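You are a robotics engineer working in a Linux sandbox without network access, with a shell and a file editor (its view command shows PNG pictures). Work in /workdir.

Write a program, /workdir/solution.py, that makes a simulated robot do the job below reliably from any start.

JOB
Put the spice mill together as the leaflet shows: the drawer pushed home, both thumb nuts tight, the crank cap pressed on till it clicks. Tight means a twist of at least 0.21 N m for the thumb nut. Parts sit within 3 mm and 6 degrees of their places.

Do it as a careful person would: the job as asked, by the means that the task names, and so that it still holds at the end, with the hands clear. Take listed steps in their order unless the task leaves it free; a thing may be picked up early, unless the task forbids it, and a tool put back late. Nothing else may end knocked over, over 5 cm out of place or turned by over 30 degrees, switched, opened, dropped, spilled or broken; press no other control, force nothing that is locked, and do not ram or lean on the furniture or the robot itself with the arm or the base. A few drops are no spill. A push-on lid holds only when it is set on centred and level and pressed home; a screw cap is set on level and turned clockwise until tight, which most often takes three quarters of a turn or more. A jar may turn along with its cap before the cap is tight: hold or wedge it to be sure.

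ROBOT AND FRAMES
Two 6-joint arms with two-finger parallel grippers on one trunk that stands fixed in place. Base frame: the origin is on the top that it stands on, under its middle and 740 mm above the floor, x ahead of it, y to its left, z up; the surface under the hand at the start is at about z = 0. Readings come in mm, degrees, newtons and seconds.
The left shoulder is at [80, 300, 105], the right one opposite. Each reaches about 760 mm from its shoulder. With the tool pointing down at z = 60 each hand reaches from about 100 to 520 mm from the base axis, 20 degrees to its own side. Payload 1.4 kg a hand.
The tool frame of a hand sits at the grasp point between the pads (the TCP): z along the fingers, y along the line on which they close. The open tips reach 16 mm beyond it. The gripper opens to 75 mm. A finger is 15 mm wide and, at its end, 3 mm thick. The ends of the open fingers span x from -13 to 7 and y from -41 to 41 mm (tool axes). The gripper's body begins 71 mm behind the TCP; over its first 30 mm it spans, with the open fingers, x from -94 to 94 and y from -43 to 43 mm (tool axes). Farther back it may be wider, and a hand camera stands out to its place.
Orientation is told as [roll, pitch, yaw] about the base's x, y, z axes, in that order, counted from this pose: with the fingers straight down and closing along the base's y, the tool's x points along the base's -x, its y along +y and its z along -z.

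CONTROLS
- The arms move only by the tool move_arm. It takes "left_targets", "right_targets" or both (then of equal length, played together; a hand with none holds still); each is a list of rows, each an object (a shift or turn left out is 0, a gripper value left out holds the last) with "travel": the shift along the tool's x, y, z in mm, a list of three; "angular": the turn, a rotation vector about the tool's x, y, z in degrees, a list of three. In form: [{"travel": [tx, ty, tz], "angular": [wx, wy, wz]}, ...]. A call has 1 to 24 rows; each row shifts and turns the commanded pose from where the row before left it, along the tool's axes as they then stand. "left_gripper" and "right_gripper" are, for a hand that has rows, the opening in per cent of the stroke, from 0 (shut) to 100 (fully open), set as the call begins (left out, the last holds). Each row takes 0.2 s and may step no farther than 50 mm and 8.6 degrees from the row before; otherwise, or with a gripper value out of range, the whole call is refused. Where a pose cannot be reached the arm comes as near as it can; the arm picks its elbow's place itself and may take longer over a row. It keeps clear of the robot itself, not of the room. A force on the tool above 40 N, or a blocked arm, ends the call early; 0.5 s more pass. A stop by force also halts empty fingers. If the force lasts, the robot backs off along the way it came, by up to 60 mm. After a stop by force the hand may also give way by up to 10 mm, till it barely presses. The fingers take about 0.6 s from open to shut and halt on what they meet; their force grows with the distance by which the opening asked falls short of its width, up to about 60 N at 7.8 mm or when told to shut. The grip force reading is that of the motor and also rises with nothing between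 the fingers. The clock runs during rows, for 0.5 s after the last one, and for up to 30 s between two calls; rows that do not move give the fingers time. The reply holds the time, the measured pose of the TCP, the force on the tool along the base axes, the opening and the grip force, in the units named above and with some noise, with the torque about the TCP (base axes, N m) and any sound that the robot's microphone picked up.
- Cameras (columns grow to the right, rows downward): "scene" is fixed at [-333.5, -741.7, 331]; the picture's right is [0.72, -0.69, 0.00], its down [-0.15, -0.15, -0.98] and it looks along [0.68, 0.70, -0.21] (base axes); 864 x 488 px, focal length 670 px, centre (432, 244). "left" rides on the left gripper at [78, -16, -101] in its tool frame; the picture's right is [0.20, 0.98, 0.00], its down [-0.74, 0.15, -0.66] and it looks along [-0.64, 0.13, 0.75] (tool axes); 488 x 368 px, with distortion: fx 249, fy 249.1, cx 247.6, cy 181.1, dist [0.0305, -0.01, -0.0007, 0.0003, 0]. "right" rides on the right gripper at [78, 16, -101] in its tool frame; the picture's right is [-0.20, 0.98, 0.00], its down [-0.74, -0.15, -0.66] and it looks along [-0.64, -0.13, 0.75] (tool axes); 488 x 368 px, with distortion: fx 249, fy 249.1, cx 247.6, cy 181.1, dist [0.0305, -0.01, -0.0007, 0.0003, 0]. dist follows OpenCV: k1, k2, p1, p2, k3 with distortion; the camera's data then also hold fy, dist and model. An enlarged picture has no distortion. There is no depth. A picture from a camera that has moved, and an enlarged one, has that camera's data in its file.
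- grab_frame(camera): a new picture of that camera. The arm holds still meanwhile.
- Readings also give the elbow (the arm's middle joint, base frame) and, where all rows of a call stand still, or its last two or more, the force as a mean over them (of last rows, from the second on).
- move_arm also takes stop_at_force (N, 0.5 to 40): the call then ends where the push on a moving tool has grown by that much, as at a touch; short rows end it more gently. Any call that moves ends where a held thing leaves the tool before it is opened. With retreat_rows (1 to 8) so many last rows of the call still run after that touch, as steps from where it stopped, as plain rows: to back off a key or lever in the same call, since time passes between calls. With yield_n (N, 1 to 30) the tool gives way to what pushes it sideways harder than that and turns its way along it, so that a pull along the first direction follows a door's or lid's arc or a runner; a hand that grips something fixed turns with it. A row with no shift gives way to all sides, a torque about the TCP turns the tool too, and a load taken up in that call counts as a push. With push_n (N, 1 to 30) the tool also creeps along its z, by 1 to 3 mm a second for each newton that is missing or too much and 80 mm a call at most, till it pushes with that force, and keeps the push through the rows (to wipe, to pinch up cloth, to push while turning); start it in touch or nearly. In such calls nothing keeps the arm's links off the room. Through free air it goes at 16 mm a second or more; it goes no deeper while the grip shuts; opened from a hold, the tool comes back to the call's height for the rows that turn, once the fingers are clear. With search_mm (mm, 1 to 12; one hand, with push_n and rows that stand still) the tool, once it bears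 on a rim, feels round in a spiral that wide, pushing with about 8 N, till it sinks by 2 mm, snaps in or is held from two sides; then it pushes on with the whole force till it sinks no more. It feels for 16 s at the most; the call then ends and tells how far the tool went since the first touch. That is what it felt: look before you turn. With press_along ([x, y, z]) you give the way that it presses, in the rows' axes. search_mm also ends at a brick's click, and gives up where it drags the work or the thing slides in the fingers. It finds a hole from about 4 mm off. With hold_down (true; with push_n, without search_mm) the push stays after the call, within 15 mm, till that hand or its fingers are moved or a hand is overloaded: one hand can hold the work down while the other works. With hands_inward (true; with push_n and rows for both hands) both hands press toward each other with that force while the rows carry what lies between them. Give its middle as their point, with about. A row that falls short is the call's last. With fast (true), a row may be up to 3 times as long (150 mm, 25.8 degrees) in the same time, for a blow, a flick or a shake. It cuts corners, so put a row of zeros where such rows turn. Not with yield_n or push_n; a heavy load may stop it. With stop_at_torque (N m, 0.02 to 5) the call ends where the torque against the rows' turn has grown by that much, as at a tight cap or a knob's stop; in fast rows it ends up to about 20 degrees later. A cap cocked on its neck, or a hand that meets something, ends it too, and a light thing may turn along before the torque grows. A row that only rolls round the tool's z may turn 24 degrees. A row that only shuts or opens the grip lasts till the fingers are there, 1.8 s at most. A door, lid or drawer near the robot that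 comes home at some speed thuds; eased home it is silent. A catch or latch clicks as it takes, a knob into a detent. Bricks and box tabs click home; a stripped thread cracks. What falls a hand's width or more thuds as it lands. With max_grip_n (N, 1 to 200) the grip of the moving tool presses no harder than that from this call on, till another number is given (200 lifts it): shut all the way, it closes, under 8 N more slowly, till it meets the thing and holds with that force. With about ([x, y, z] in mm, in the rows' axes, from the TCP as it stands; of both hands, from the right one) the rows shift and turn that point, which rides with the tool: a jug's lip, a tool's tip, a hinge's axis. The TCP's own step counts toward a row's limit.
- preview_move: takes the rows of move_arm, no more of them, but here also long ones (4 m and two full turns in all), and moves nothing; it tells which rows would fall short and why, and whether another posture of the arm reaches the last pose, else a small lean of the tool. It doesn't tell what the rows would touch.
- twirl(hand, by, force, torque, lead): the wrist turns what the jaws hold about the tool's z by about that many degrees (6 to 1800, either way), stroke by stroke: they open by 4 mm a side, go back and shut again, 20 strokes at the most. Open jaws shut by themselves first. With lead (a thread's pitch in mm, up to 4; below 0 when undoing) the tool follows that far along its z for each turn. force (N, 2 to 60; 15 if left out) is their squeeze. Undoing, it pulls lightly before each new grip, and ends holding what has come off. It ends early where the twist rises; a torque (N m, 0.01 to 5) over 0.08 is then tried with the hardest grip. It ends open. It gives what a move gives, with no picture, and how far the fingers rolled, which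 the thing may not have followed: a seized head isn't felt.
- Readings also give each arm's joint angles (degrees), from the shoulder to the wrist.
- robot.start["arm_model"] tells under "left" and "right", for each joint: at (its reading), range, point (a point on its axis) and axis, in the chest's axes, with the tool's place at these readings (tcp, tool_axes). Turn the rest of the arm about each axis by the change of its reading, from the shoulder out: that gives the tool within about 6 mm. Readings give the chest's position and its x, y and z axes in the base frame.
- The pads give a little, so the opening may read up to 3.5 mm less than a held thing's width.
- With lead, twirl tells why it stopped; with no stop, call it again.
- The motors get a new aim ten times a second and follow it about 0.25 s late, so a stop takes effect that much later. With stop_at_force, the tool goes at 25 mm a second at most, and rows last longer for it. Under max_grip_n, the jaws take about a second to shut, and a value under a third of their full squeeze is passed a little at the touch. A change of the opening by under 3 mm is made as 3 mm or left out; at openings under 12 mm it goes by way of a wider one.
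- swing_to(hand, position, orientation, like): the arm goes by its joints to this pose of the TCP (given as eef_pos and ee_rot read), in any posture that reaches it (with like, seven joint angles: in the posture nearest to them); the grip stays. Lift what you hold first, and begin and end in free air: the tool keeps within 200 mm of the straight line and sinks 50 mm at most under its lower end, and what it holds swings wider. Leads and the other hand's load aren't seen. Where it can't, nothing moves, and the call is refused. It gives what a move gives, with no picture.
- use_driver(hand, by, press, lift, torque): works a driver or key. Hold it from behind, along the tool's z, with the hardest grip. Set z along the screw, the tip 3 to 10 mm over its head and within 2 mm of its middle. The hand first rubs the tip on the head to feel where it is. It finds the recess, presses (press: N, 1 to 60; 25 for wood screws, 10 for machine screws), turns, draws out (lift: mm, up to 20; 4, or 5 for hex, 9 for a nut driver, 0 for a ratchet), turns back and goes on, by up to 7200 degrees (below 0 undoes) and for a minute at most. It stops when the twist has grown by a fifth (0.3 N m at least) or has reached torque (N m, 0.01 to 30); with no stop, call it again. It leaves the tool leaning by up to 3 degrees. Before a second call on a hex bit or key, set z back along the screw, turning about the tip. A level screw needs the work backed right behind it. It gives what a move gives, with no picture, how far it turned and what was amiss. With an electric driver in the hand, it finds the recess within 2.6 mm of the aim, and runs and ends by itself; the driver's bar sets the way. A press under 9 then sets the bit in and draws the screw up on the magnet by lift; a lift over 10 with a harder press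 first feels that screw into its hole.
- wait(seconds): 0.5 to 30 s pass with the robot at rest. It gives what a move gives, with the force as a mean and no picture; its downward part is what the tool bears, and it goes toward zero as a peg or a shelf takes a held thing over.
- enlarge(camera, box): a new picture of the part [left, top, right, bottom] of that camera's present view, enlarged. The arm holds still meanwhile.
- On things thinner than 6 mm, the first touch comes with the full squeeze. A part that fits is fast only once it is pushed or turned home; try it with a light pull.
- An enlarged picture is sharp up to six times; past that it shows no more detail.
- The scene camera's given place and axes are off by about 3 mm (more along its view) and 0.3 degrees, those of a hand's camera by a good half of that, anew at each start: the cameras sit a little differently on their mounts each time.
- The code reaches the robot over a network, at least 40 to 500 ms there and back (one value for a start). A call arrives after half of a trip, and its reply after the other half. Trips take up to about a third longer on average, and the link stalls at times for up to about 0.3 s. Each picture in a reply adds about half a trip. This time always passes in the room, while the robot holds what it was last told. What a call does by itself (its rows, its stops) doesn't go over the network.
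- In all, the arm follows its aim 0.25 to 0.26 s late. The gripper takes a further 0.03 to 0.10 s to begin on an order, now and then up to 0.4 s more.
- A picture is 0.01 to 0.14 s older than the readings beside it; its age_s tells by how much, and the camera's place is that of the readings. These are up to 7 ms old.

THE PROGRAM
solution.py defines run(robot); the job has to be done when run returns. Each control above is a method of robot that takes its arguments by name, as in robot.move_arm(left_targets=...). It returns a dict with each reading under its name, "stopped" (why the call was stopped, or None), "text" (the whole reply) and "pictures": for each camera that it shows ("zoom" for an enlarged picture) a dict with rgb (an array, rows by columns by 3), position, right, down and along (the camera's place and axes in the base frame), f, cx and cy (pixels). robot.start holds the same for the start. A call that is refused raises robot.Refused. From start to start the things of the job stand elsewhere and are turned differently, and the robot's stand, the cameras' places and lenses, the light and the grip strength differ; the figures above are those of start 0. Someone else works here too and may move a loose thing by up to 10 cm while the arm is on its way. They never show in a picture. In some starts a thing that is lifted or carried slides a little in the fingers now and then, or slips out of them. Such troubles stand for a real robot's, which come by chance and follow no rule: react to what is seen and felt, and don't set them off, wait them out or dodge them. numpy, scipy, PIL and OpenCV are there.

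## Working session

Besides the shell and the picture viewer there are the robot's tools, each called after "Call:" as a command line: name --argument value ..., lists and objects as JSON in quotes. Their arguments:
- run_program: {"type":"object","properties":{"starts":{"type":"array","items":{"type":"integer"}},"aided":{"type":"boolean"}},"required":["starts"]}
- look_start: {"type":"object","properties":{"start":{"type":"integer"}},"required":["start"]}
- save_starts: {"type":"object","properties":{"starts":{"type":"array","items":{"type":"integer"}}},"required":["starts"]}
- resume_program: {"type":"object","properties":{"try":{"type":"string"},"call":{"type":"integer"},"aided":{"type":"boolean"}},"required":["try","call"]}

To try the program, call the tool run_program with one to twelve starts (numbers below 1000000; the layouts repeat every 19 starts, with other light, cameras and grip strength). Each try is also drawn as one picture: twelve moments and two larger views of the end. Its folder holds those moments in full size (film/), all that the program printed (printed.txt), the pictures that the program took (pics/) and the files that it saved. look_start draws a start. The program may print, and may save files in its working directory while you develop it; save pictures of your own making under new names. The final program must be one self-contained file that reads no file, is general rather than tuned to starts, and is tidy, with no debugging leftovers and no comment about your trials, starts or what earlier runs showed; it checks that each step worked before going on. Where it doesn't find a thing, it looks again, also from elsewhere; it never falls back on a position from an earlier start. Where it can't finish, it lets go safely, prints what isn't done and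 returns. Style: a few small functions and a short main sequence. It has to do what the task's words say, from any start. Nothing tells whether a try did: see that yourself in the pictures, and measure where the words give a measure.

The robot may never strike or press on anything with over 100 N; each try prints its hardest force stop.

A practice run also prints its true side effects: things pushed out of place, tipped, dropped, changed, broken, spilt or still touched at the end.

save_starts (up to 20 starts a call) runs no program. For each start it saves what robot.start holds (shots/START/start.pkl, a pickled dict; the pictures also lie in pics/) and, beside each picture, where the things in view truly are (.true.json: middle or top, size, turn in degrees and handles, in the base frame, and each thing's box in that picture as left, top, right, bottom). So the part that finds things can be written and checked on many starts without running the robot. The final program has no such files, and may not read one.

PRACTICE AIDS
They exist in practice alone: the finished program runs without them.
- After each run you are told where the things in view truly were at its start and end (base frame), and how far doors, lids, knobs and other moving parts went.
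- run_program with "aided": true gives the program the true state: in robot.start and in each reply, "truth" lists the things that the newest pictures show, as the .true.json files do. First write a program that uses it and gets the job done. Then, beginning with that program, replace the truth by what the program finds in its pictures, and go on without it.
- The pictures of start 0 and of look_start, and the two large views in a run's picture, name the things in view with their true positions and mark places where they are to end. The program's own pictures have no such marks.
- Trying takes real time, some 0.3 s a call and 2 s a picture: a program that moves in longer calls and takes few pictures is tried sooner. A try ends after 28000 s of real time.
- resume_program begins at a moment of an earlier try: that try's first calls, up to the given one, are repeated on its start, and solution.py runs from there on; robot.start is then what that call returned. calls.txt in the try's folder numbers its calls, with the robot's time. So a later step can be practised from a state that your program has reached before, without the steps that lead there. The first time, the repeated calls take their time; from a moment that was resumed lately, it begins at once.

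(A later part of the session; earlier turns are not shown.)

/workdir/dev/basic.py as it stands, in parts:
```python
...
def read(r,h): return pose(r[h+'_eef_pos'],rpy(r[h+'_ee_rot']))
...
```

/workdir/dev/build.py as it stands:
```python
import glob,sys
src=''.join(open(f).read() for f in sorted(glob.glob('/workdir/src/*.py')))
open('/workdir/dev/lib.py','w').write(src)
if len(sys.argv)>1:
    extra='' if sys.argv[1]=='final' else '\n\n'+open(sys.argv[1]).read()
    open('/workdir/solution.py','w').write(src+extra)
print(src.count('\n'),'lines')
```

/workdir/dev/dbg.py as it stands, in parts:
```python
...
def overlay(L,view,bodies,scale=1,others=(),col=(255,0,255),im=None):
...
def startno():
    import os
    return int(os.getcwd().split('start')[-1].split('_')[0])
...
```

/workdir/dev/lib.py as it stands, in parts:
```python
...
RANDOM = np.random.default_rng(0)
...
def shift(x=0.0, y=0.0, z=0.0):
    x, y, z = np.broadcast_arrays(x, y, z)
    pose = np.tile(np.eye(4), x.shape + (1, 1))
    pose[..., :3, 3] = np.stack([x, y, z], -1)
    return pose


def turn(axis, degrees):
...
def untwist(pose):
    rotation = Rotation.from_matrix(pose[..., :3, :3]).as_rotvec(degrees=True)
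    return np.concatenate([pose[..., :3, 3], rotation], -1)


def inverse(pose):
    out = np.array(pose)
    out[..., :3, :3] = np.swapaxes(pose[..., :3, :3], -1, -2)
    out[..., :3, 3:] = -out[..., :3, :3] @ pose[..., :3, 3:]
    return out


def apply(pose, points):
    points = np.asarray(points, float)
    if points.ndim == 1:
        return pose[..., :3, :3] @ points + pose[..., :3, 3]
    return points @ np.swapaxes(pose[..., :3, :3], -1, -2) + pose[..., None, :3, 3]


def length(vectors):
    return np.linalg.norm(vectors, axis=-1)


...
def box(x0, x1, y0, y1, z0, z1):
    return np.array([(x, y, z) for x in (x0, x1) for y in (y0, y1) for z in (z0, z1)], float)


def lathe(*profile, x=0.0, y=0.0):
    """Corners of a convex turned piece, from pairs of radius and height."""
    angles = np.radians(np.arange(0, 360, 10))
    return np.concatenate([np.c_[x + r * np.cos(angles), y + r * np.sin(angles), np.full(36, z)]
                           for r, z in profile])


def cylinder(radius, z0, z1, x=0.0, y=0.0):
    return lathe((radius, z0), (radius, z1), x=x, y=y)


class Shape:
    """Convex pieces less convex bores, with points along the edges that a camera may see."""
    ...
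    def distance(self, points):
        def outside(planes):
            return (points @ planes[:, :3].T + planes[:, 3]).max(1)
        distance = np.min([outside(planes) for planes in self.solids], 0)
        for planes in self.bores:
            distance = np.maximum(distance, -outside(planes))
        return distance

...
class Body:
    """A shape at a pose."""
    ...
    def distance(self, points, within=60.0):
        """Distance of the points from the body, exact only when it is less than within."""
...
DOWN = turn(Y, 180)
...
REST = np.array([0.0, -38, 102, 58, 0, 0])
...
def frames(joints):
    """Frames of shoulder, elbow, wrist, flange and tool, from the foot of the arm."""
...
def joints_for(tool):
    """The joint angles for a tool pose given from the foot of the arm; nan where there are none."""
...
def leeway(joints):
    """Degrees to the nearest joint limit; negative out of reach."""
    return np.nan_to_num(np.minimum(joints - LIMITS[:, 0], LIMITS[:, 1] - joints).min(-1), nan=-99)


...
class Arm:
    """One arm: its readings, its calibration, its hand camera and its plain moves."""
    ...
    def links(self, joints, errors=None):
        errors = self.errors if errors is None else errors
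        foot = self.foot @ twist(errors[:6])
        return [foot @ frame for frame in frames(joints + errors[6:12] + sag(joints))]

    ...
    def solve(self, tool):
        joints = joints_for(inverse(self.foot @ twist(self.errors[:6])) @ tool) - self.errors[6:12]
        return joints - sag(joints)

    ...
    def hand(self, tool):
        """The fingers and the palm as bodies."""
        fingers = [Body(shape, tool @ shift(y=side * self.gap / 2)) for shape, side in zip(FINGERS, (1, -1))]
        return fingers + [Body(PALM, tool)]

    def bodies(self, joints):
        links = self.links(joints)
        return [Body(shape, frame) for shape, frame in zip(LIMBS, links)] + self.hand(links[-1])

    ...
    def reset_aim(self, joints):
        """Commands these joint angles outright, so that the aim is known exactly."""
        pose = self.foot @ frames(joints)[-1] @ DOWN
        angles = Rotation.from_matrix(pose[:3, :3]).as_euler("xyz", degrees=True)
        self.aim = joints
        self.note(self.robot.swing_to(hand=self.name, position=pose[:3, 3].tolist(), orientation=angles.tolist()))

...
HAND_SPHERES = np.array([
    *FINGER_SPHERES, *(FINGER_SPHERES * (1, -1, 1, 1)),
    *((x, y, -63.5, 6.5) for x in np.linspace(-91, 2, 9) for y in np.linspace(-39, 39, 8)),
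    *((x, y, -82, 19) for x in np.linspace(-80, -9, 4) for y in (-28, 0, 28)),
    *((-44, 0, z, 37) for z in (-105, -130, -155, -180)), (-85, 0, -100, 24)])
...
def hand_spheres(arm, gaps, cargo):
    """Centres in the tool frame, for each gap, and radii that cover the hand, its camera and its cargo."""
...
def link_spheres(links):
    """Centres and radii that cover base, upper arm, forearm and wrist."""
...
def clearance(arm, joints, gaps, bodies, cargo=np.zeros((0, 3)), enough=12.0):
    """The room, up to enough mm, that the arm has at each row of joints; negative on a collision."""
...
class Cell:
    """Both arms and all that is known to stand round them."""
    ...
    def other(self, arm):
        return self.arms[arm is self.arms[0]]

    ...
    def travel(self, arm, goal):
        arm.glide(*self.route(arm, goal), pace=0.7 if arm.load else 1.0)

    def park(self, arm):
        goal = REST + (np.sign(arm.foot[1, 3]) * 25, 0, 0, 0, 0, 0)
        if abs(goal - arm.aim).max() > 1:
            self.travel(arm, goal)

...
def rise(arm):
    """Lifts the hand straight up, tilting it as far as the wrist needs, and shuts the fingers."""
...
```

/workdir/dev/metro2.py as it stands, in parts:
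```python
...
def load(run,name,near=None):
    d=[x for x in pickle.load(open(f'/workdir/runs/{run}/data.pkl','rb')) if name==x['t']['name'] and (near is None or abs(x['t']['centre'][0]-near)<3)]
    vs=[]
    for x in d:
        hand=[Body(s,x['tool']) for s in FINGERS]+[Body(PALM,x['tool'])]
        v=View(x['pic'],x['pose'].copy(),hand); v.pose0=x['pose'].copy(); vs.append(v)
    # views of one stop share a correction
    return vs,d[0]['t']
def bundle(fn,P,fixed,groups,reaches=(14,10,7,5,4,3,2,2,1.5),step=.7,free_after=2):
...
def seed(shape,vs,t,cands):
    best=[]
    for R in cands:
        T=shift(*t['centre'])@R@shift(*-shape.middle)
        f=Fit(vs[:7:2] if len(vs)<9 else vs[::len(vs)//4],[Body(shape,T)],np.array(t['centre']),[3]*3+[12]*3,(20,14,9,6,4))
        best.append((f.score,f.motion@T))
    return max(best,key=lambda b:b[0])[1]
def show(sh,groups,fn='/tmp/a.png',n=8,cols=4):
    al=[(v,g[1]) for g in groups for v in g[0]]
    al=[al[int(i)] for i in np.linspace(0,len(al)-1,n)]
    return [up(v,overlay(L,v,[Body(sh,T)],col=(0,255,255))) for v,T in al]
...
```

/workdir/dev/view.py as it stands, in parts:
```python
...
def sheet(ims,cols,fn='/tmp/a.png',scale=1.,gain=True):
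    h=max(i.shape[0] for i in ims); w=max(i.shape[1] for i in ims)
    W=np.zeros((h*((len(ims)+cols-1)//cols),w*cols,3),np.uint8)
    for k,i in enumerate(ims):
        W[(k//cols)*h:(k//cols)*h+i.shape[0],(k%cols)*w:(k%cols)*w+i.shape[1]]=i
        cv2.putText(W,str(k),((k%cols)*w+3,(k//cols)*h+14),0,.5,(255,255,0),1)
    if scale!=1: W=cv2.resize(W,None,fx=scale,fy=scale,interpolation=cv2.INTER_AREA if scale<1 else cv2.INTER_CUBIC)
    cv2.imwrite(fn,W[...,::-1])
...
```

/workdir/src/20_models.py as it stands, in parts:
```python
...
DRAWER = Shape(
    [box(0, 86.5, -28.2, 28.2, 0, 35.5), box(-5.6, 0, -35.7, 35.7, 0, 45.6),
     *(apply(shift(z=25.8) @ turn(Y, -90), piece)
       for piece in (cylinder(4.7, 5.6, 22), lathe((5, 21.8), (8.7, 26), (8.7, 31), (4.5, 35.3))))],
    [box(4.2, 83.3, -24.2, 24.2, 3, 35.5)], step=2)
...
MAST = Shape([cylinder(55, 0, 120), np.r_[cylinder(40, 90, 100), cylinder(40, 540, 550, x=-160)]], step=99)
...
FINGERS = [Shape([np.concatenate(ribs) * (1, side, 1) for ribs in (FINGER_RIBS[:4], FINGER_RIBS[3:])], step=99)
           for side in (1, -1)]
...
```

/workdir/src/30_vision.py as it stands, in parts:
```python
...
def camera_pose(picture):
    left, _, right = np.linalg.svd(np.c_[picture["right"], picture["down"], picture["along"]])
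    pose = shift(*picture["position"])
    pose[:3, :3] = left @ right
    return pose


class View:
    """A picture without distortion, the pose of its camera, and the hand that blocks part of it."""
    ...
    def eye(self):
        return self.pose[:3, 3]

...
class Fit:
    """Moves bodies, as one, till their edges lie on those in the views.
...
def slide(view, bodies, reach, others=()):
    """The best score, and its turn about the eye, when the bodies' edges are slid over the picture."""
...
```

View /tmp/a.png

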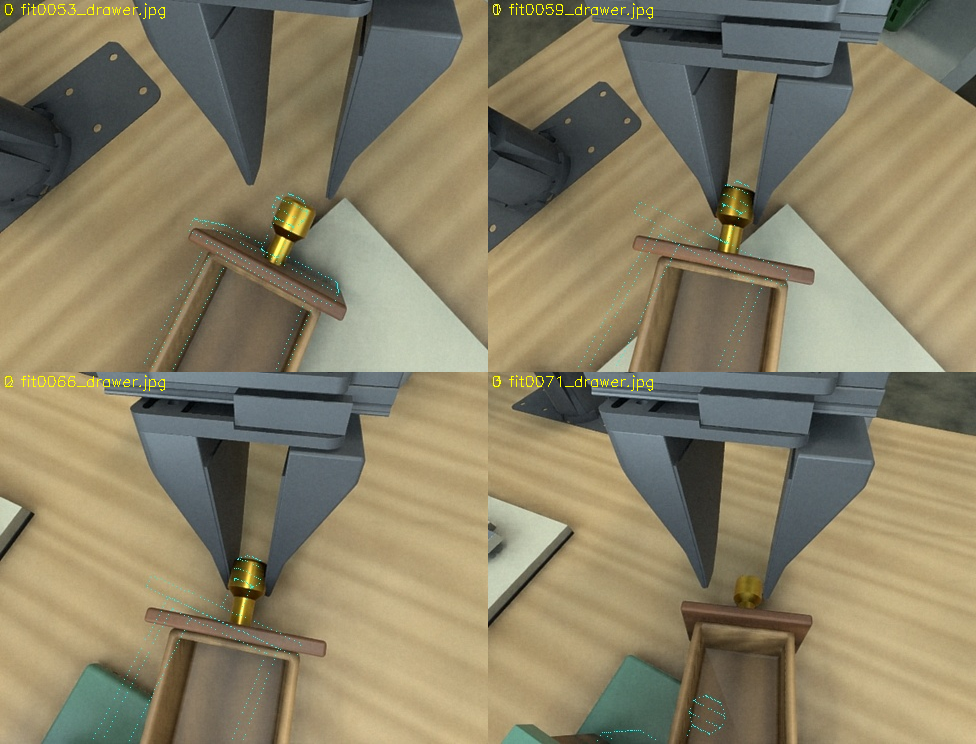

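```bash
cd /workdir; sed -i 's/(20,14,9,6,4))/4)/; s/\[3\]\*3+\[12\]\*3/(3,12)/' dev/metro2.py; cat > /tmp/d.py <<'E'
import sys; sys.path.insert(0,'/workdir/dev')
from metro2 import *
vs,t=load('012_start15','spice drawer'); print(t)
def bb(x0,x1,y0,y1,z0,z1,c): return np.r_[box(x0+c,x1-c,y0+c,y1-c,z0,z1),box(x0,x1,y0+c,y1-c,z0+c,z1-c),box(x0+c,x1-c,y0,y1,z0+c,z1-c)]
def fn(P):
    g=lambda k:P[k]
    return ([box(0,g('L'),-g('w'),g('w'),0,g('h')),box(-g('t'),0,-g('W'),g('W'),g('z0'),g('H')),
      *(apply(shift(z=g('kz'))@turn(Y,-90),p) for p in (cylinder(g('sr'),g('t'),g('k0')+1),lathe((g('sr'),g('k0')),(g('kr'),g('k1')),(g('kr'),g('k2')),(g('er'),g('k3')))))],[box(g('i0'),g('i1'),-g('iw'),g('iw'),3,g('h'))])
P=dict(L=86.5,w=28.2,h=35.5,t=5.6,W=35.7,z0=0,H=45.6,kz=25.8,sr=4.5,k0=19,k1=22.5,k2=33,k3=35.3,kr=8.7,er=6,i0=4.2,i1=83.3,iw=24.2)
sh=Shape(*fn(P)); T=seed(sh,vs,t,[turn(Z,t['yaw']+90)]); G=[[vs,T]]
P,sh=bundle(fn,P,['z0'],G)
print(apply(G[0][1],sh.middle),t['centre'],G[0][1][:3,3])
sheet(show(sh,G,n=6),3)
E
python3 /tmp/d.py
```

```text
{'name': 'spice drawer', 'centre': [349.0, 449.0, 35.0], 'size': [72.0, 122.0, 46.0], 'yaw': -117.0, 'tilt': 0, 'foot_top_z': [12.0, 58.0]}
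L=85.18(±0.30) w=27.95 h=35.08(±0.15) t=5.51 W=35.57 H=45.31(±0.19) kz=25.82(±0.19) sr=4.71(±0.12) k0=18.21(±0.19) k1=21.81(±0.15) k2=34.93(±0.22) k3=36.09(±0.18) kr=8.67 er=7.77(±0.15) i0=4.18 i1=83.29(±0.27) iw=24.23 | med res 0.47 view corr [0.29 0.31 0.29 0.1  0.06 0.05]
[349.19 449.45  35.5 ] [349.0, 449.0, 35.0] [327.18 460.51  12.94]
```

View /tmp/a.png

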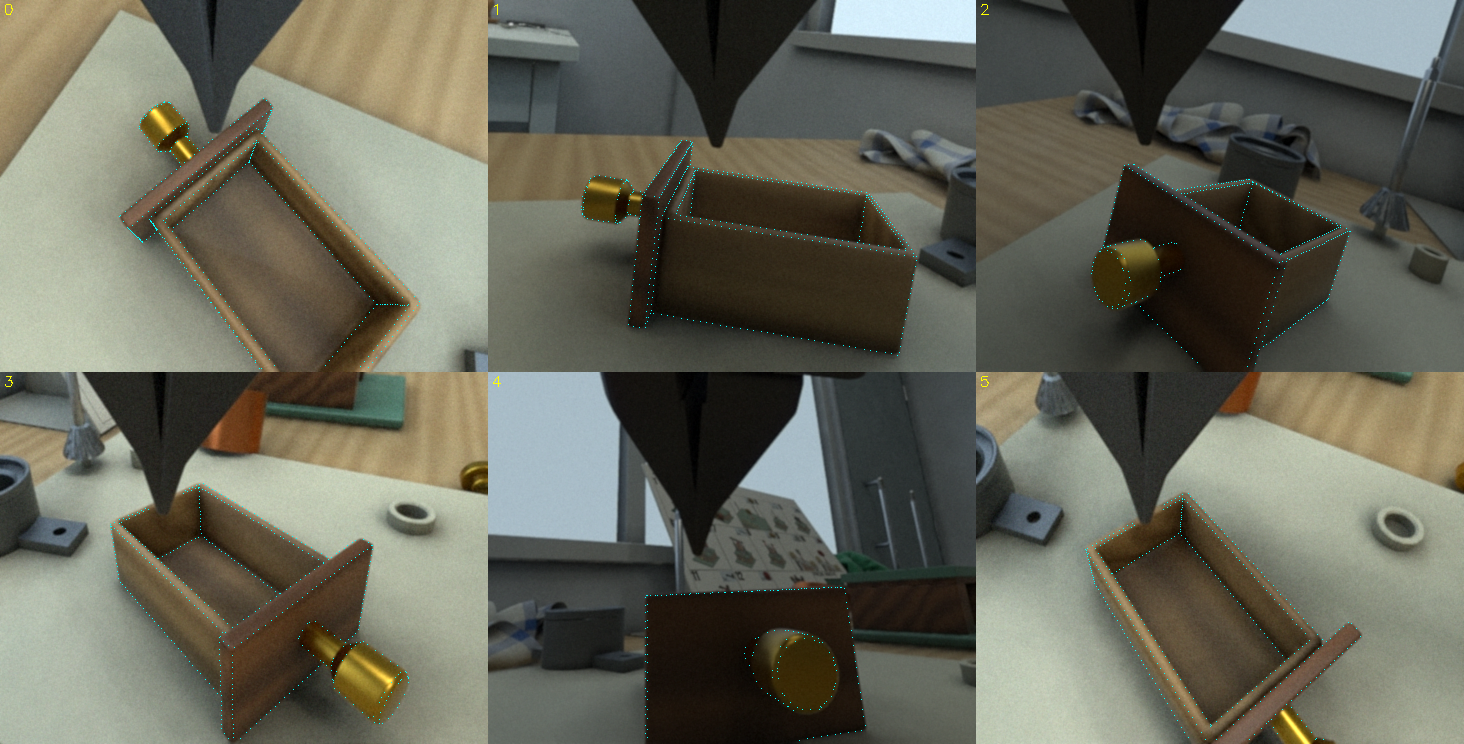

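```bash
cd /workdir; python3 - <<'E'
p='/workdir/src/20_models.py'; s=open(p).read()
s=s.replace("(cylinder(4.7, 5.6, 22), lathe((5, 21.8), (8.7, 26), (8.7, 31), (4.5, 35.3)))","(cylinder(4.7, 5.6, 19), lathe((4.7, 18.2), (8.7, 21.8), (8.7, 35), (7.8, 36)))")
open(p,'w').write(s)
E
python3 dev/build.py; cat > /tmp/d.py <<'E'
import sys; sys.path.insert(0,'/workdir/dev')
from metro2 import *
import json,h,truth
R='/workdir/runs/016_start4/'
st=pickle.load(open(R+'state_0.pkl','rb'))
class Rb: start=pickle.load(open('/workdir/shots/4/start.pkl','rb'))
arm=Arm(Rb,'left'); vars(arm).update(st['arms'][0]); print(arm.errors); print(st['arms'][1]['errors']); print(np.array([j for j,_ in arm.sightings])); print(untwist(st['mill']))
j=json.load(open(R+'pics/066_zoom.json')); print(j)
j['rgb']=cv2.imread(R+'pics/066_zoom.png')[...,::-1].copy()
q=joints_for(inverse(arm.foot)@camera_pose(j)@inverse(arm.given_mount)); print(q)
T=arm.links(q)[-1]; arm.gap=31; v=View(j,T@arm.mount,arm.hand(T))
b=Body(DRAWER,st['parts'][0]['pose']); print(b.middle)
s,m=slide(v,[b],24); print(s); b2=Body(DRAWER,m@b.pose); f=Fit([v],[b2],b2.middle,(5,3),3); print(f.score,untwist(shift(*-b.middle)@f.motion@m@shift(*b.middle)), b.middle-v.eye)
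sheet([overlay(L,v,[b]),overlay(L,v,[Body(DRAWER,f.motion@b2.pose)])],2)
E
python3 /tmp/d.py
```

```text
1098 lines
[ 0.    1.91  2.95  0.62 -0.58 -0.   -0.14 -0.2   0.41  0.16 -0.49  2.53 -3.36  1.03  1.48 -0.03  0.13  0.2 ]
[ 0.   -1.91 -7.06  0.1  -0.99 -0.   -0.1   0.66 -1.31  1.76  0.44 -0.52 -1.31  0.36  2.14 -0.07 -0.21 -0.1 ]
[[ -25.2     7.56   70.56   81.44  -21.81   78.6 ]
 [ -89.57    6.14   92.34   76.36   56.65  109.6 ]
 [ -80.85  -29.71  133.05   31.63   45.06  -29.01]
 [ -29.83   -8.63  105.07   55.52  -22.34 -110.15]
 [ -47.93   14.06   73.7    70.4     2.04 -110.27]
 [ -55.66   -3.98   92.25   68.51    7.99  -90.16]
 [ -39.7   -34.02  123.59   41.46   -8.24  -70.92]
 [ -72.66    9.48   86.64   69.61   33.87  -35.69]]
[380.58   7.97   0.     0.     0.     0.16]
{'position': [237.1, 404.2, 198.4], 'right': [-0.7091, -0.7016, 0.0709], 'down': [-0.6519, 0.6907, 0.3132], 'along': [-0.2686, 0.1758, -0.9471], 'f': 319.0, 'cx': 192.2, 'cy': 230.3, 'age_s': 0.029}
[ 67.48  -2.99 126.87  68.91 -19.4   54.02]
[234.96 356.88  35.  ]
0.6251737
0.6242239665323481 [ 4.99 -0.43  3.39  0.51 -0.17  0.35] [  -4.86  -51.56 -166.57]
```

```bash
cd /workdir; cat > /tmp/d.py <<'E'
import sys; sys.path.insert(0,'/workdir/dev')
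from metro2 import *
import json,h,truth
F=[Shape(s.pieces,step=1.5) for s in FINGERS]
ims=[]
for R,S,n,pics in (('016_start4',4,'left',['054_left','000_left']),('016_start4',4,'right',['058_right']),('016_start0',0,'left',['000_left']),('016_start0',0,'right',['000_right'])):
    R='/workdir/runs/'+R+'/'; st=pickle.load(open(R+'state_0.pkl','rb'))
    class Rb: start=pickle.load(open(f'/workdir/shots/{S}/start.pkl','rb'))
    arm=Arm(Rb,n); vars(arm).update(st['arms'][n=='right']); print(n,arm.errors[12:])
    for p in pics[-1:]:
        p='000_'+n
        j=json.load(open(R+f'pics/{p}.json')); j['rgb']=cv2.imread(R+f'pics/{p}.png')[...,::-1].copy()
        v=View(j,arm.mount); bs=[Body(s,shift(y=k*37.5)) for s,k in zip(F,(1,-1))]
        im=overlay(L,v,bs,scale=2,col=(0,255,255)); v.pose=arm.given_mount; im=overlay(L,v,bs,scale=2,im=im)
        ims.append(im[300:,130:900])
sheet(ims,2)
E
python3 /tmp/d.py
```

```text
left [-3.36  1.03  1.48 -0.03  0.13  0.2 ]
right [-1.31  0.36  2.14 -0.07 -0.21 -0.1 ]
left [-0.56 -0.36 -0.93 -0.09 -0.01  0.04]
right [ 1.27 -0.6   0.47 -0.04 -0.08 -0.14]
```

View /tmp/a.png

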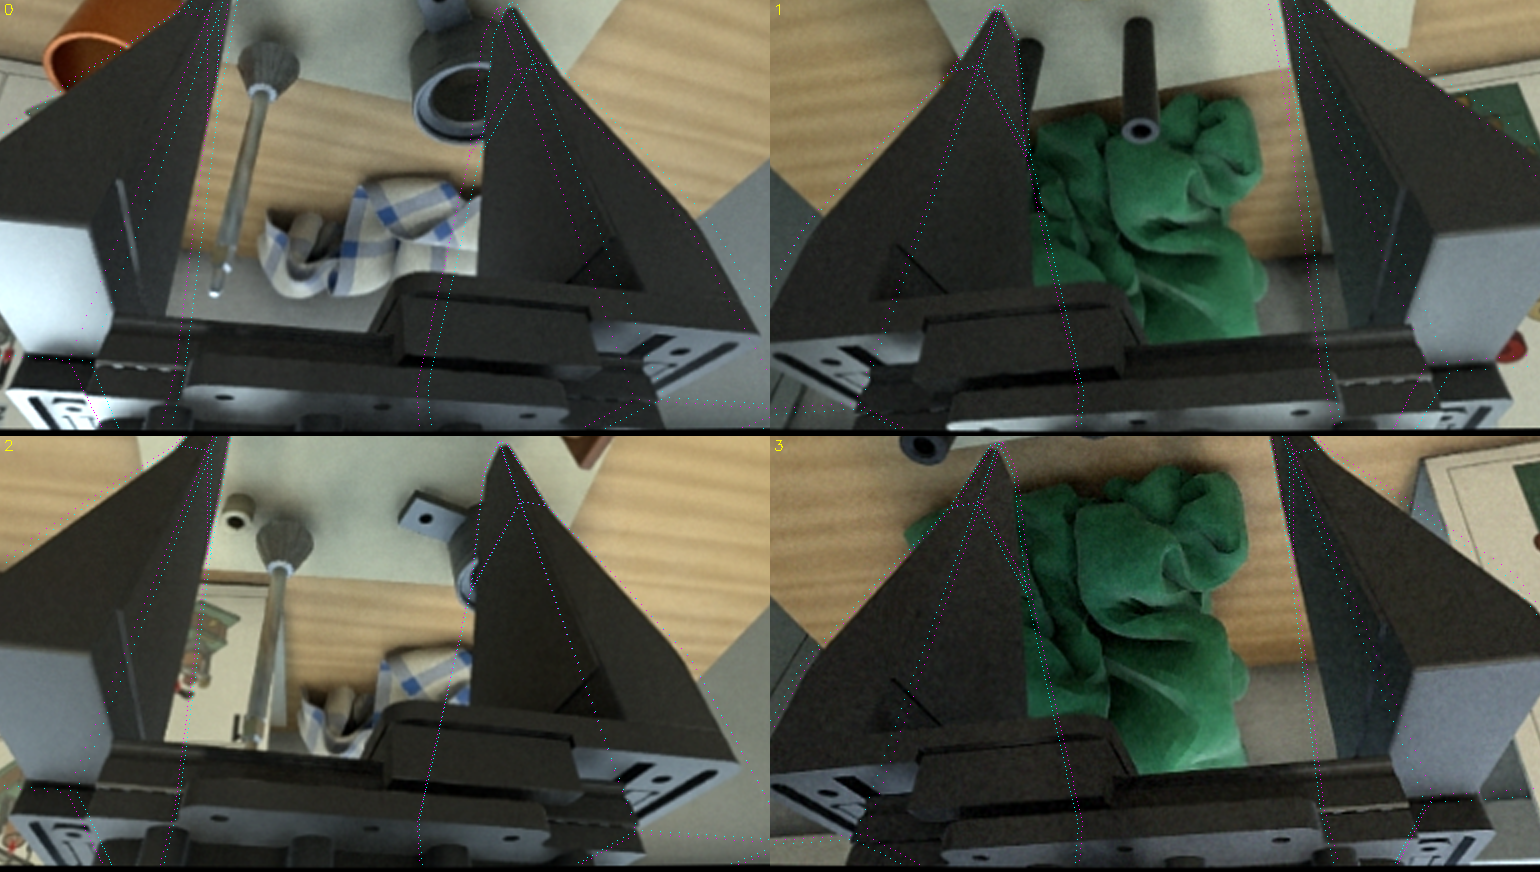

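```bash
cd /workdir; cat > dev/t6.py <<'E'
def run(robot):
    import sys,pickle,re; sys.path.insert(0,'/workdir/dev')
    import dbg
    cell=Cell(robot); cell.unseen.pose=None
    for a in cell.arms: rise(a)
    for a in cell.arms: cell.park(a)
    arm=cell.arms[dbg.startno()%2]; s=np.sign(arm.foot[1,3]); log=[]
    q0=np.array([-20*s,0,95,50,0,0.]); cell.travel(arm,q0); arm.reset_aim(q0)
    def preview(path):
        poses=frames(np.array([q0,*path]))[-1]; steps=untwist(inverse(poses[:-1])@poses[1:])
        r=robot.preview_move(**{arm.name+'_targets':[{"travel":x[:3].tolist(),"angular":x[3:].tolist()} for x in steps]})
        return r
    N=40000
    P=np.c_[RANDOM.uniform(-20,330,N),s*RANDOM.uniform(-330,640,N),RANDOM.uniform(10,260,N)]
    T=shift(*P.T)@turn(Z,RANDOM.uniform(-180,180,N))@turn(Y,RANDOM.uniform(0,80,N))@DOWN@turn(Z,RANDOM.uniform(-180,180,N))
    Q=arm.solve(T); Q=Q[leeway(Q)>1][:3000]
    own=clearance(arm,Q,30,[],enough=60); mast=clearance(arm,Q,30,[Body(MAST,np.eye(4))],enough=60); tools=frames(Q)[-1]
    low=np.array([apply(t,HAND_SPHERES[:,:3])[:,2].min() for t in tools])
    A=Q[(own<5)&(low>20)][:90]; B=Q[(mast<-5)&(own>20)][:50]
    for q in [*A,*B]:
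        path=np.linspace(q0,q,25)[1:]; r=preview(path); log.append((path,r['text']))
        if len(log)<4: print({k:v for k,v in r.items() if k!='pictures'})
    pickle.dump((arm.name,q0,cell.other(arm).aim,log),open('data.pkl','wb'))
E
python3 dev/build.py dev/t6.py
```

```text
1098 lines
```

Call:
run_program --starts '[4,5]'

```text
start 4: the program ran to its end; ended at 25 s after 150 calls; force stops 0; side effects: none; picture: runs/017_start4/film.png
truly, at the start (base frame, mm): spice drawer middle [243.0, 359.0, 35.0], turned -159.0 degrees; brass bush middle [209.0, 224.0, 9.0], turned -64.0 degrees; burr shaft middle [499.0, 265.0, 78.0], turned -157.0 degrees; ring burr middle [480.0, 366.0, 31.0], turned -146.0 degrees; copper hopper middle [493.0, 197.0, 36.0], turned 156.0 degrees; black pillar middle [473.0, -310.0, 48.0], turned -90.0 degrees; black pillar middle [473.0, -370.0, 48.0], turned -90.0 degrees; bridge bar middle [273.0, -260.0, 24.0], turned -90.0 degrees; white spacer middle [326.0, -274.0, 19.0], turned 159.0 degrees; red grind ring middle [196.0, -417.0, 5.0], turned -156.0 degrees; mill crank middle [408.0, -250.0, 41.0], turned -90.0 degrees; thumb nut middle [495.0, -419.0, 13.0], turned -170.0 degrees; thumb nut middle [427.0, -325.0, 19.0], turned -168.0 degrees; red crank cap middle [341.0, -172.0, 21.0], turned -168.0 degrees; cream burr board middle [372.0, 311.0, 14.0], turned -92.0 degrees; cream parts board middle [373.0, -290.0, 13.0], turned -90.0 degrees
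truly, at the end (base frame, mm): spice drawer middle [243.0, 359.0, 35.0], turned -159.0 degrees; brass bush middle [209.0, 224.0, 9.0], turned -64.0 degrees; burr shaft middle [499.0, 265.0, 78.0], turned -157.0 degrees; ring burr middle [480.0, 366.0, 31.0], turned -146.0 degrees; copper hopper middle [493.0, 197.0, 36.0], turned 156.0 degrees; black pillar middle [473.0, -310.0, 48.0], turned -90.0 degrees; black pillar middle [473.0, -370.0, 48.0], turned -90.0 degrees; bridge bar middle [273.0, -260.0, 24.0], turned -90.0 degrees; white spacer middle [326.0, -274.0, 19.0], turned 159.0 degrees; red grind ring middle [196.0, -417.0, 5.0], turned -156.0 degrees; mill crank middle [408.0, -250.0, 41.0], turned -90.0 degrees; thumb nut middle [495.0, -419.0, 13.0], turned -170.0 degrees; thumb nut middle [427.0, -325.0, 19.0], turned -168.0 degrees; red crank cap middle [341.0, -172.0, 21.0], turned -168.0 degrees; mill body middle [371.0, 10.0, 87.0], turned -90.0 degrees; cream burr board middle [372.0, 311.0, 14.0], turned -92.0 degrees
{'stopped': None, 'text': "left hand would fall short: row 18, 19, 20, 21, 22, 23, 24 (row 18: the arm would meet the robot's body; short by 7.0 mm and 1.0 degrees; no clear posture reaches the last pose from here)", 'left hand would fall short': "row 18, 19, 20, 21, 22, 23, 24 (row 18: the arm would meet the robot's body; short by 7.0 mm and 1.0 degrees; no clear posture reaches the last pose from here)"}
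{'stopped': None, 'text': "left hand would fall short: row 22, 23, 24 (row 22: the arm would meet the robot's body; short by 15.0 mm and 3.0 degrees; no clear posture reaches the last pose from here)", 'left hand would fall short': "row 22, 23, 24 (row 22: the arm would meet the robot's body; short by 15.0 mm and 3.0 degrees; no clear posture reaches the last pose from here)"}
{'stopped': None, 'text': "left hand would fall short: row 22, 23, 24 (row 22: the arm would meet the robot's body; short by 5.0 mm and 1.0 degrees; no clear posture reaches the last pose from here)", 'left hand would fall short': "row 22, 23, 24 (row 22: the arm would meet the robot's body; short by 5.0 mm and 1.0 degrees; no clear posture reaches the last pose from here)"}

start 5: the program ran to its end; ended at 38 s after 150 calls; force stops 0; side effects: none; picture: runs/017_start5/film.png
truly, at the start (base frame, mm): spice drawer middle [328.0, 474.0, 35.0], turned 111.0 degrees; brass bush middle [229.0, 304.0, 21.0], turned -174.0 degrees; burr shaft middle [434.0, 283.0, 66.0], turned 95.0 degrees; ring burr middle [507.0, 445.0, 31.0], turned -115.0 degrees; copper hopper middle [373.0, 350.0, 36.0], turned -90.0 degrees; black pillar middle [473.0, -210.0, 48.0], turned -90.0 degrees; black pillar middle [473.0, -270.0, 48.0], turned -90.0 degrees; white spacer middle [511.0, -261.0, 19.0], turned -178.0 degrees; red grind ring middle [175.0, -165.0, 5.0], turned 48.0 degrees; mill crank middle [408.0, -150.0, 41.0], turned -90.0 degrees; thumb nut middle [467.0, -87.0, 19.0], turned -99.0 degrees; thumb nut middle [461.0, -148.0, 19.0], turned -137.0 degrees; red crank cap middle [368.0, -106.0, 21.0], turned 84.0 degrees; cream parts board middle [373.0, -190.0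, 13.0], turned -90.0 degrees; cream burr board middle [373.0, 410.0, 14.0], turned -90.0 degrees; mill body middle [371.0, 110.0, 87.0], turned -90.0 degrees
truly, at the end (base frame, mm): spice drawer middle [328.0, 474.0, 35.0], turned 111.0 degrees; brass bush middle [229.0, 304.0, 21.0], turned -174.0 degrees; burr shaft middle [434.0, 283.0, 66.0], turned 95.0 degrees; ring burr middle [507.0, 445.0, 31.0], turned -115.0 degrees; copper hopper middle [373.0, 350.0, 36.0], turned -90.0 degrees; black pillar middle [473.0, -210.0, 48.0], turned -90.0 degrees; black pillar middle [473.0, -270.0, 48.0], turned -90.0 degrees; bridge bar middle [273.0, -160.0, 24.0], turned -90.0 degrees; white spacer middle [511.0, -261.0, 19.0], turned -178.0 degrees; mill crank middle [408.0, -150.0, 41.0], turned -90.0 degrees; thumb nut middle [467.0, -87.0, 19.0], turned -99.0 degrees; thumb nut middle [461.0, -148.0, 19.0], turned -137.0 degrees; red crank cap middle [368.0, -106.0, 21.0], turned 84.0 degrees; cream parts board middle [373.0, -190.0, 13.0], turned -90.0 degrees; green staff t-shirt middle [635.0, -264.0, 46.0], its own corners (two of the hem, then the upper outer ends) [[536.0, -221.0, 2.0], [568.0, -240.0, 2.0], [537.0, -303.0, 31.0], [539.0, -290.0, 4.0]], the middle of its top edge [693.0, -285.0, 78.0], 12% lying open; cream burr board middle [373.0, 410.0, 14.0], turned -90.0 degrees
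{'stopped': None, 'text': "right hand would fall short: row 17, 18, 19, 20, 21, 22, 23, 24 (row 17: the arm would meet the robot's body; short by 19.0 mm and 4.0 degrees; no clear posture reaches the last pose from here)", 'right hand would fall short': "row 17, 18, 19, 20, 21, 22, 23, 24 (row 17: the arm would meet the robot's body; short by 19.0 mm and 4.0 degrees; no clear posture reaches the last pose from here)"}
{'stopped': None, 'text': "right hand would fall short: row 22, 23, 24 (row 22: the arm would meet the robot's body; short by 11.0 mm and 2.0 degrees; no clear posture reaches the last pose from here; it does with the tool turned by [1.0, 25.0, 16.0] degrees about the base axes)", 'right hand would fall short': "row 22, 23, 24 (row 22: the arm would meet the robot's body; short by 11.0 mm and 2.0 degrees; no clear posture reaches the last pose from here; it does with the tool turned by [1.0, 25.0, 16.0] degrees about the base axes)"}
{'stopped': None, 'text': "right hand would fall short: row 23, 24 (row 23: the arm would meet the robot's body; short by 10.0 mm and 3.0 degrees; no clear posture reaches the last pose from here)", 'right hand would fall short': "row 23, 24 (row 23: the arm would meet the robot's body; short by 10.0 mm and 3.0 degrees; no clear posture reaches the last pose from here)"}
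```

```bash
cd /workdir; cat > /tmp/sc.py <<'E'
import sys,re; sys.path.insert(0,'/workdir/dev')
from metro2 import *
out=[]
for S in (4,5):
    name,q0,qo,log=pickle.load(open(f'/workdir/runs/017_start{S}/data.pkl','rb'))
    class Rb: start=pickle.load(open(f'/workdir/shots/{S}/start.pkl','rb'))
    arm=Arm(Rb,name)
    for k,(path,text) in enumerate(log):
        m=re.search(r'\(row (\d+): ([^;]*); short by ([\d.]+) mm and ([\d.]+)',text)
        if m:
            i=int(m[1])-1; prev=path[i-1]; st=untwist(inverse(frames(prev)[-1])@frames(path[i])[-1])
            f=np.clip(float(m[3])/length(st[:3]),0,1); q=path[i]+(prev-path[i])*f
        else: q=path[-1]
        out.append((name,k>=90,bool(m),m[2] if m else '',q,arm))
import collections; print(collections.Counter((o[1],o[3]) for o in out))
pickle.dump([o[:5] for o in out],open('/tmp/sc.pkl','wb'))
def parts(arm,q):
    links=arm.links(q[None]); c,r=hand_spheres(arm,[0.],np.zeros((0,3))); hand=apply(links[-1],c)[0]; limbs,lr=link_spheres(links); limbs=limbs[0]
    D=length(hand[:,None]-limbs[None,:10])-r[:,None]-lr[:10]; i,j=np.unravel_index(D.argmin(),D.shape)
    P=np.r_[hand,limbs[4:]]; R=np.r_[r,lr[4:]]; M=MAST.distance(P)-R
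    return D.min(),c[0,i],j,M.min(),P[M.argmin()],M.argmin()-len(hand)
for mast in (False,True):
    rows=[(parts(o[5],o[4]),o) for o in out if o[1]==mast]
    hit=sorted([r for r in rows if r[1][2]],key=lambda r:-r[0][3*mast])
    print('boundary',np.percentile([r[0][3*mast] for r in hit],[0,10,50,90,100]),'free',np.sort([r[0][3*mast] for r in rows if not r[1][2]])[:12])
    for p,o in hit[:16]: print(o[0][0],o[4].round(0),*[np.round(x) for x in p])
E
python3 /tmp/sc.py
```

```text
Counter({(False, "the arm would meet the robot's body"): 103, (False, ''): 76, (True, "the arm would meet the robot's body"): 66, (True, ''): 28, (True, 'the arm would meet the other arm'): 6, (False, 'the arm would meet the other arm'): 1})
boundary [-15.53 -11.92  -5.82  39.04 169.88] free [-14.71 -12.04 -10.36  -8.66  -8.52  -8.37  -8.28  -7.43  -5.81  -5.53  -4.67  -4.22]
l [-96.  35.  98.  -8.  48.   9.] 170.0 [ -44.    0. -180.] 9 5.0 [ 25. -26. 258.] 7
l [-95.  11. 133. -15.  50.  53.] 169.0 [ -44.    0. -180.] 9 -31.0 [ 24. -10. 158.] -10
l [-86.   5. 123.  18.  50.  54.] 168.0 [ -44.    0. -180.] 9 -17.0 [ 52. -32.  61.] -1
r [  86.   36.   90.   42.  -71. -102.] 162.0 [ -44.    0. -180.] 9 52.0 [ 87. 109. 217.] 9
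l [-96.  10. 140. -35.   8. -40.] 157.0 [ -44.    0. -180.] 9 -28.0 [ 31. -14. 145.] -11
r [ 94.  18. 137. -48. -16.  25.] 151.0 [ -44.    0. -180.] 9 -26.0 [ 36.  15. 139.] -10
r [ 72.  -8. 144.  -1.  60.  41.] 147.0 [ -44.    0. -180.] 1 -27.0 [34. 10. 98.] -154
r [ 67.  13. 152. -57.  28. -34.] 145.0 [ -44.    0. -180.] 9 -9.0 [ 60. -34.  19.] -1
r [ 56.  19. 129.  80.   8. -71.] 53.0 [-21. -39. -64.] 1 13.0 [ 55. -73. 119.] -1
r [-49.  14. 130.  77.  -2.  63.] 44.0 [  2.  39. -64.] 1 258.0 [  94. -340.  233.] 0
l [-90.   7. 117.  69.  -1.   2.] 43.0 [  85.  -18. -109.] 3 -30.0 [31.  6. 97.] -96
l [ 66.  -3. 136.  68.  -6. -48.] 29.0 [  2. -39. -64.] 1 209.0 [ 64. 308. 369.] 3
l [-96.   2. 127.  81.  -8.  15.] 29.0 [  85.  -18. -109.] 4 -28.0 [ 30.  26. 164.] 10
r [-99.   8. 131.  72.  11. -15.] 29.0 [  84.   17. -109.] 3 247.0 [  54. -338.  236.] 0
r [100. -17. 136.  71.  -6.  35.] 22.0 [  2.  39. -64.] 1 -0.0 [ 18. -66. 206.] 10
l [-102.  -14.  132.   48.   25.   -5.] 21.0 [  85.  -18. -109.] 1 -30.0 [  2.  23. 239.] 10
boundary [-38.16 -33.38 -27.39  -6.65  55.4 ] free [-31.82 -31.72 -31.41 -28.01 -25.84 -24.23 -23.61 -21.93 -20.98 -19.75 -18.45 -16.28]
l [-91.  44.  57.  76.  38. -35.] 102.0 [  85.  -18. -109.] 9 55.0 [ 54. -24. 333.] 6
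r [ 92.  31.  77.  26. -30.  31.] 163.0 [ -44.    0. -180.] 9 53.0 [ 50.  25. 339.] 7
l [-96.  26.  74.  59.  41. -11.] 145.0 [ -44.    0. -180.] 9 42.0 [ 70.  -8. 206.] -1
r [ 99.  30.  68.  79. -18.  77.] 126.0 [ -44.    0. -180.] 9 25.0 [-14.  83. 189.] -23
l [-99.  22.  92.  19.  68.  16.] 172.0 [ -44.    0. -180.] 9 13.0 [ 11. -26. 321.] 8
l [-100.   23.   96.   11.   20.  -11.] 166.0 [ -44.    0. -180.] 9 -2.0 [  3. -24. 301.] 8
l [-71.  24.  99.  77. -20.  75.] 129.0 [ -44.    0. -180.] 9 -5.0 [51.  4. 49.] -143
r [ 68.   3. 126.  40.  29. -58.] 156.0 [ -44.    0. -180.] 9 -6.0 [50.  4. 49.] -189
r [ 95.  13. 131. -40.   5.  87.] 155.0 [ -44.    0. -180.] 9 -11.0 [ 32.  28. 183.] -10
r [104.  20.  91.  52. -34.  16.] 150.0 [ -44.    0. -180.] 9 -16.0 [-30.  52. 314.] 9
l [-92.  -3. 112.  55.   0. -80.] 146.0 [ -44.    0. -180.] 9 -20.0 [  1.   4. 171.] -95
r [106.  23.  84.  58. -49.  39.] 125.0 [  84.   17. -109.] 9 -20.0 [-32.  24. 343.] 8
l [-106.  -14.   96.   65.   10.  -79.] 138.0 [ -44.    0. -180.] 9 -20.0 [-50.   7. 310.] -92
l [-93.  -1. 111.  58.   6. -70.] 144.0 [ -44.    0. -180.] 9 -21.0 [  2.  12. 157.] -96
r [103.  29.  95.  35. -24.  95.] 158.0 [ -44.    0. -180.] 9 -21.0 [-11.   7. 293.] 7
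r [ 97. -10. 120.  52. -10.  77.] 148.0 [ -44.    0. -180.] 9 -21.0 [ -1. -11. 165.] -94
```

```bash
cd /workdir; cat >> /tmp/sc.py <<'E'
print('----')
rows=[]
for o in out:
    arm=o[5]; oth=Arm(Rb,'left' if o[0]=='right' else 'right'); oth.gap=0; qo=REST+(25*np.sign(oth.foot[1,3]),0,0,0,0,0)
    p=parts(arm,o[4]); links=arm.links(o[4][None]); c,r=hand_spheres(arm,[0.],np.zeros((0,3))); hand=apply(links[-1],c)[0]; limbs,lr=link_spheres(links)
    P=np.r_[hand,limbs[0,4:]]; R=np.r_[r,lr[4:]]
    do=min((b.distance(P,999)-R).min() for b in oth.bodies(qo))
    rows.append((min(p[0]-6,p[3],do),p,do,o,links[-1][0,:3,3],(hand[:,2]-r).min()))
hit=sorted([r for r in rows if r[3][2]],key=lambda r:-r[0])
for m,p,do,o,t,low in hit[:22]: print(o[0][0],o[4].round(0),round(m),'own',*[np.round(x) for x in p[:3]],'mast',round(p[3]),'oth',round(do),'tcp',t.round(0),round(low))
E
python3 /tmp/sc.py | sed -n '/----/,$p'
```

```text
----
r [-49.  14. 130.  77.  -2.  63.] 38 own 44.0 [  2.  39. -64.] 1 mast 258 oth 475 tcp [  91. -407.   31.] 16
l [ 66.  -3. 136.  68.  -6. -48.] 23 own 29.0 [  2. -39. -64.] 1 mast 209 oth 408 tcp [ 89. 407.  29.] 12
r [-99.   8. 131.  72.  11. -15.] 23 own 29.0 [  84.   17. -109.] 3 mast 247 oth 442 tcp [  84. -412.   39.] 22
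r [  86.   36.   90.   42.  -71. -102.] 19 own 162.0 [ -44.    0. -180.] 9 mast 52 oth 19 tcp [232. 141.  52.] -2
r [ 56.  19. 129.  80.   8. -71.] 13 own 53.0 [-21. -39. -64.] 1 mast 13 oth 262 tcp [  65. -180.   32.] 11
l [-99.  22.  92.  19.  68.  16.] 4 own 172.0 [ -44.    0. -180.] 9 mast 13 oth 4 tcp [ 141. -164.  170.] 95
l [-96.  26.  74.  59.  41. -11.] 3 own 145.0 [ -44.    0. -180.] 9 mast 42 oth 3 tcp [ 131. -124.  160.] 145
r [ 54. -26. 141.  69.   7. -48.] 2 own 8.0 [  2. -39. -64.] 1 mast 100 oth 336 tcp [  79. -184.   59.] 42
l [-76. -15. 137.  68. -16.   8.] 1 own 7.0 [  85.  -18. -109.] 3 mast 35 oth 260 tcp [ 37. 185.  57.] 40
r [ 99.  30.  68.  79. -18.  77.] 0 own 126.0 [ -44.    0. -180.] 9 mast 25 oth 0 tcp [ 88. 110. 137.] 120
r [100. -17. 136.  71.  -6.  35.] 0 own 22.0 [  2.  39. -64.] 1 mast 0 oth 218 tcp [  82. -187.   65.] 47
l [112. -35. 142.  67.  -0.  37.] 0 own 6.0 [  2.  39. -64.] 1 mast 130 oth 331 tcp [ 43. 412.  65.] 48
r [-113.  -34.  141.   69.   -2.  -49.] -3 own 3.0 [  2. -39. -64.] 1 mast 132 oth 333 tcp [  43. -412.   64.] 47
r [-97. -30. 134.  76.  30.  47.] -4 own 2.0 [  84.   17. -109.] 2 mast 135 oth 318 tcp [  99. -415.   96.] 80
r [ -2. -40. 138.  63. -15.  20.] -5 own 1.0 [  84.   17. -109.] 2 mast 202 oth 374 tcp [ 195. -363.  102.] 85
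l [-71.  24.  99.  77. -20.  75.] -5 own 129.0 [ -44.    0. -180.] 9 mast -5 oth 142 tcp [62.  3. 60.] 43
r [-75. -13. 134.  68.  -8. -11.] -5 own 1.0 [  84.   17. -109.] 2 mast 181 oth 373 tcp [  79. -417.   56.] 39
r [ -2. -30. 141.  64.  -5.  29.] -5 own 1.0 [  84.   17. -109.] 2 mast 196 oth 383 tcp [ 176. -340.   61.] 45
r [-31.   8. 131.  67.  43.  22.] -6 own 0.0 [  84.   17. -109.] 2 mast 239 oth 452 tcp [ 224. -283.   52.] 38
r [ 10. -17. 136.  58. -17.  11.] -6 own -0.0 [  84.   17. -109.] 2 mast 205 oth 400 tcp [ 223. -328.   60.] 44
r [ 68.   3. 126.  40.  29. -58.] -6 own 156.0 [ -44.    0. -180.] 9 mast -6 oth 212 tcp [60. -1. 60.] 43
r [-73. -39. 145.  71.   0.  73.] -7 own -1.0 [-10.  39. -64.] 1 mast 91 oth 298 tcp [  52. -414.   60.] 44
```

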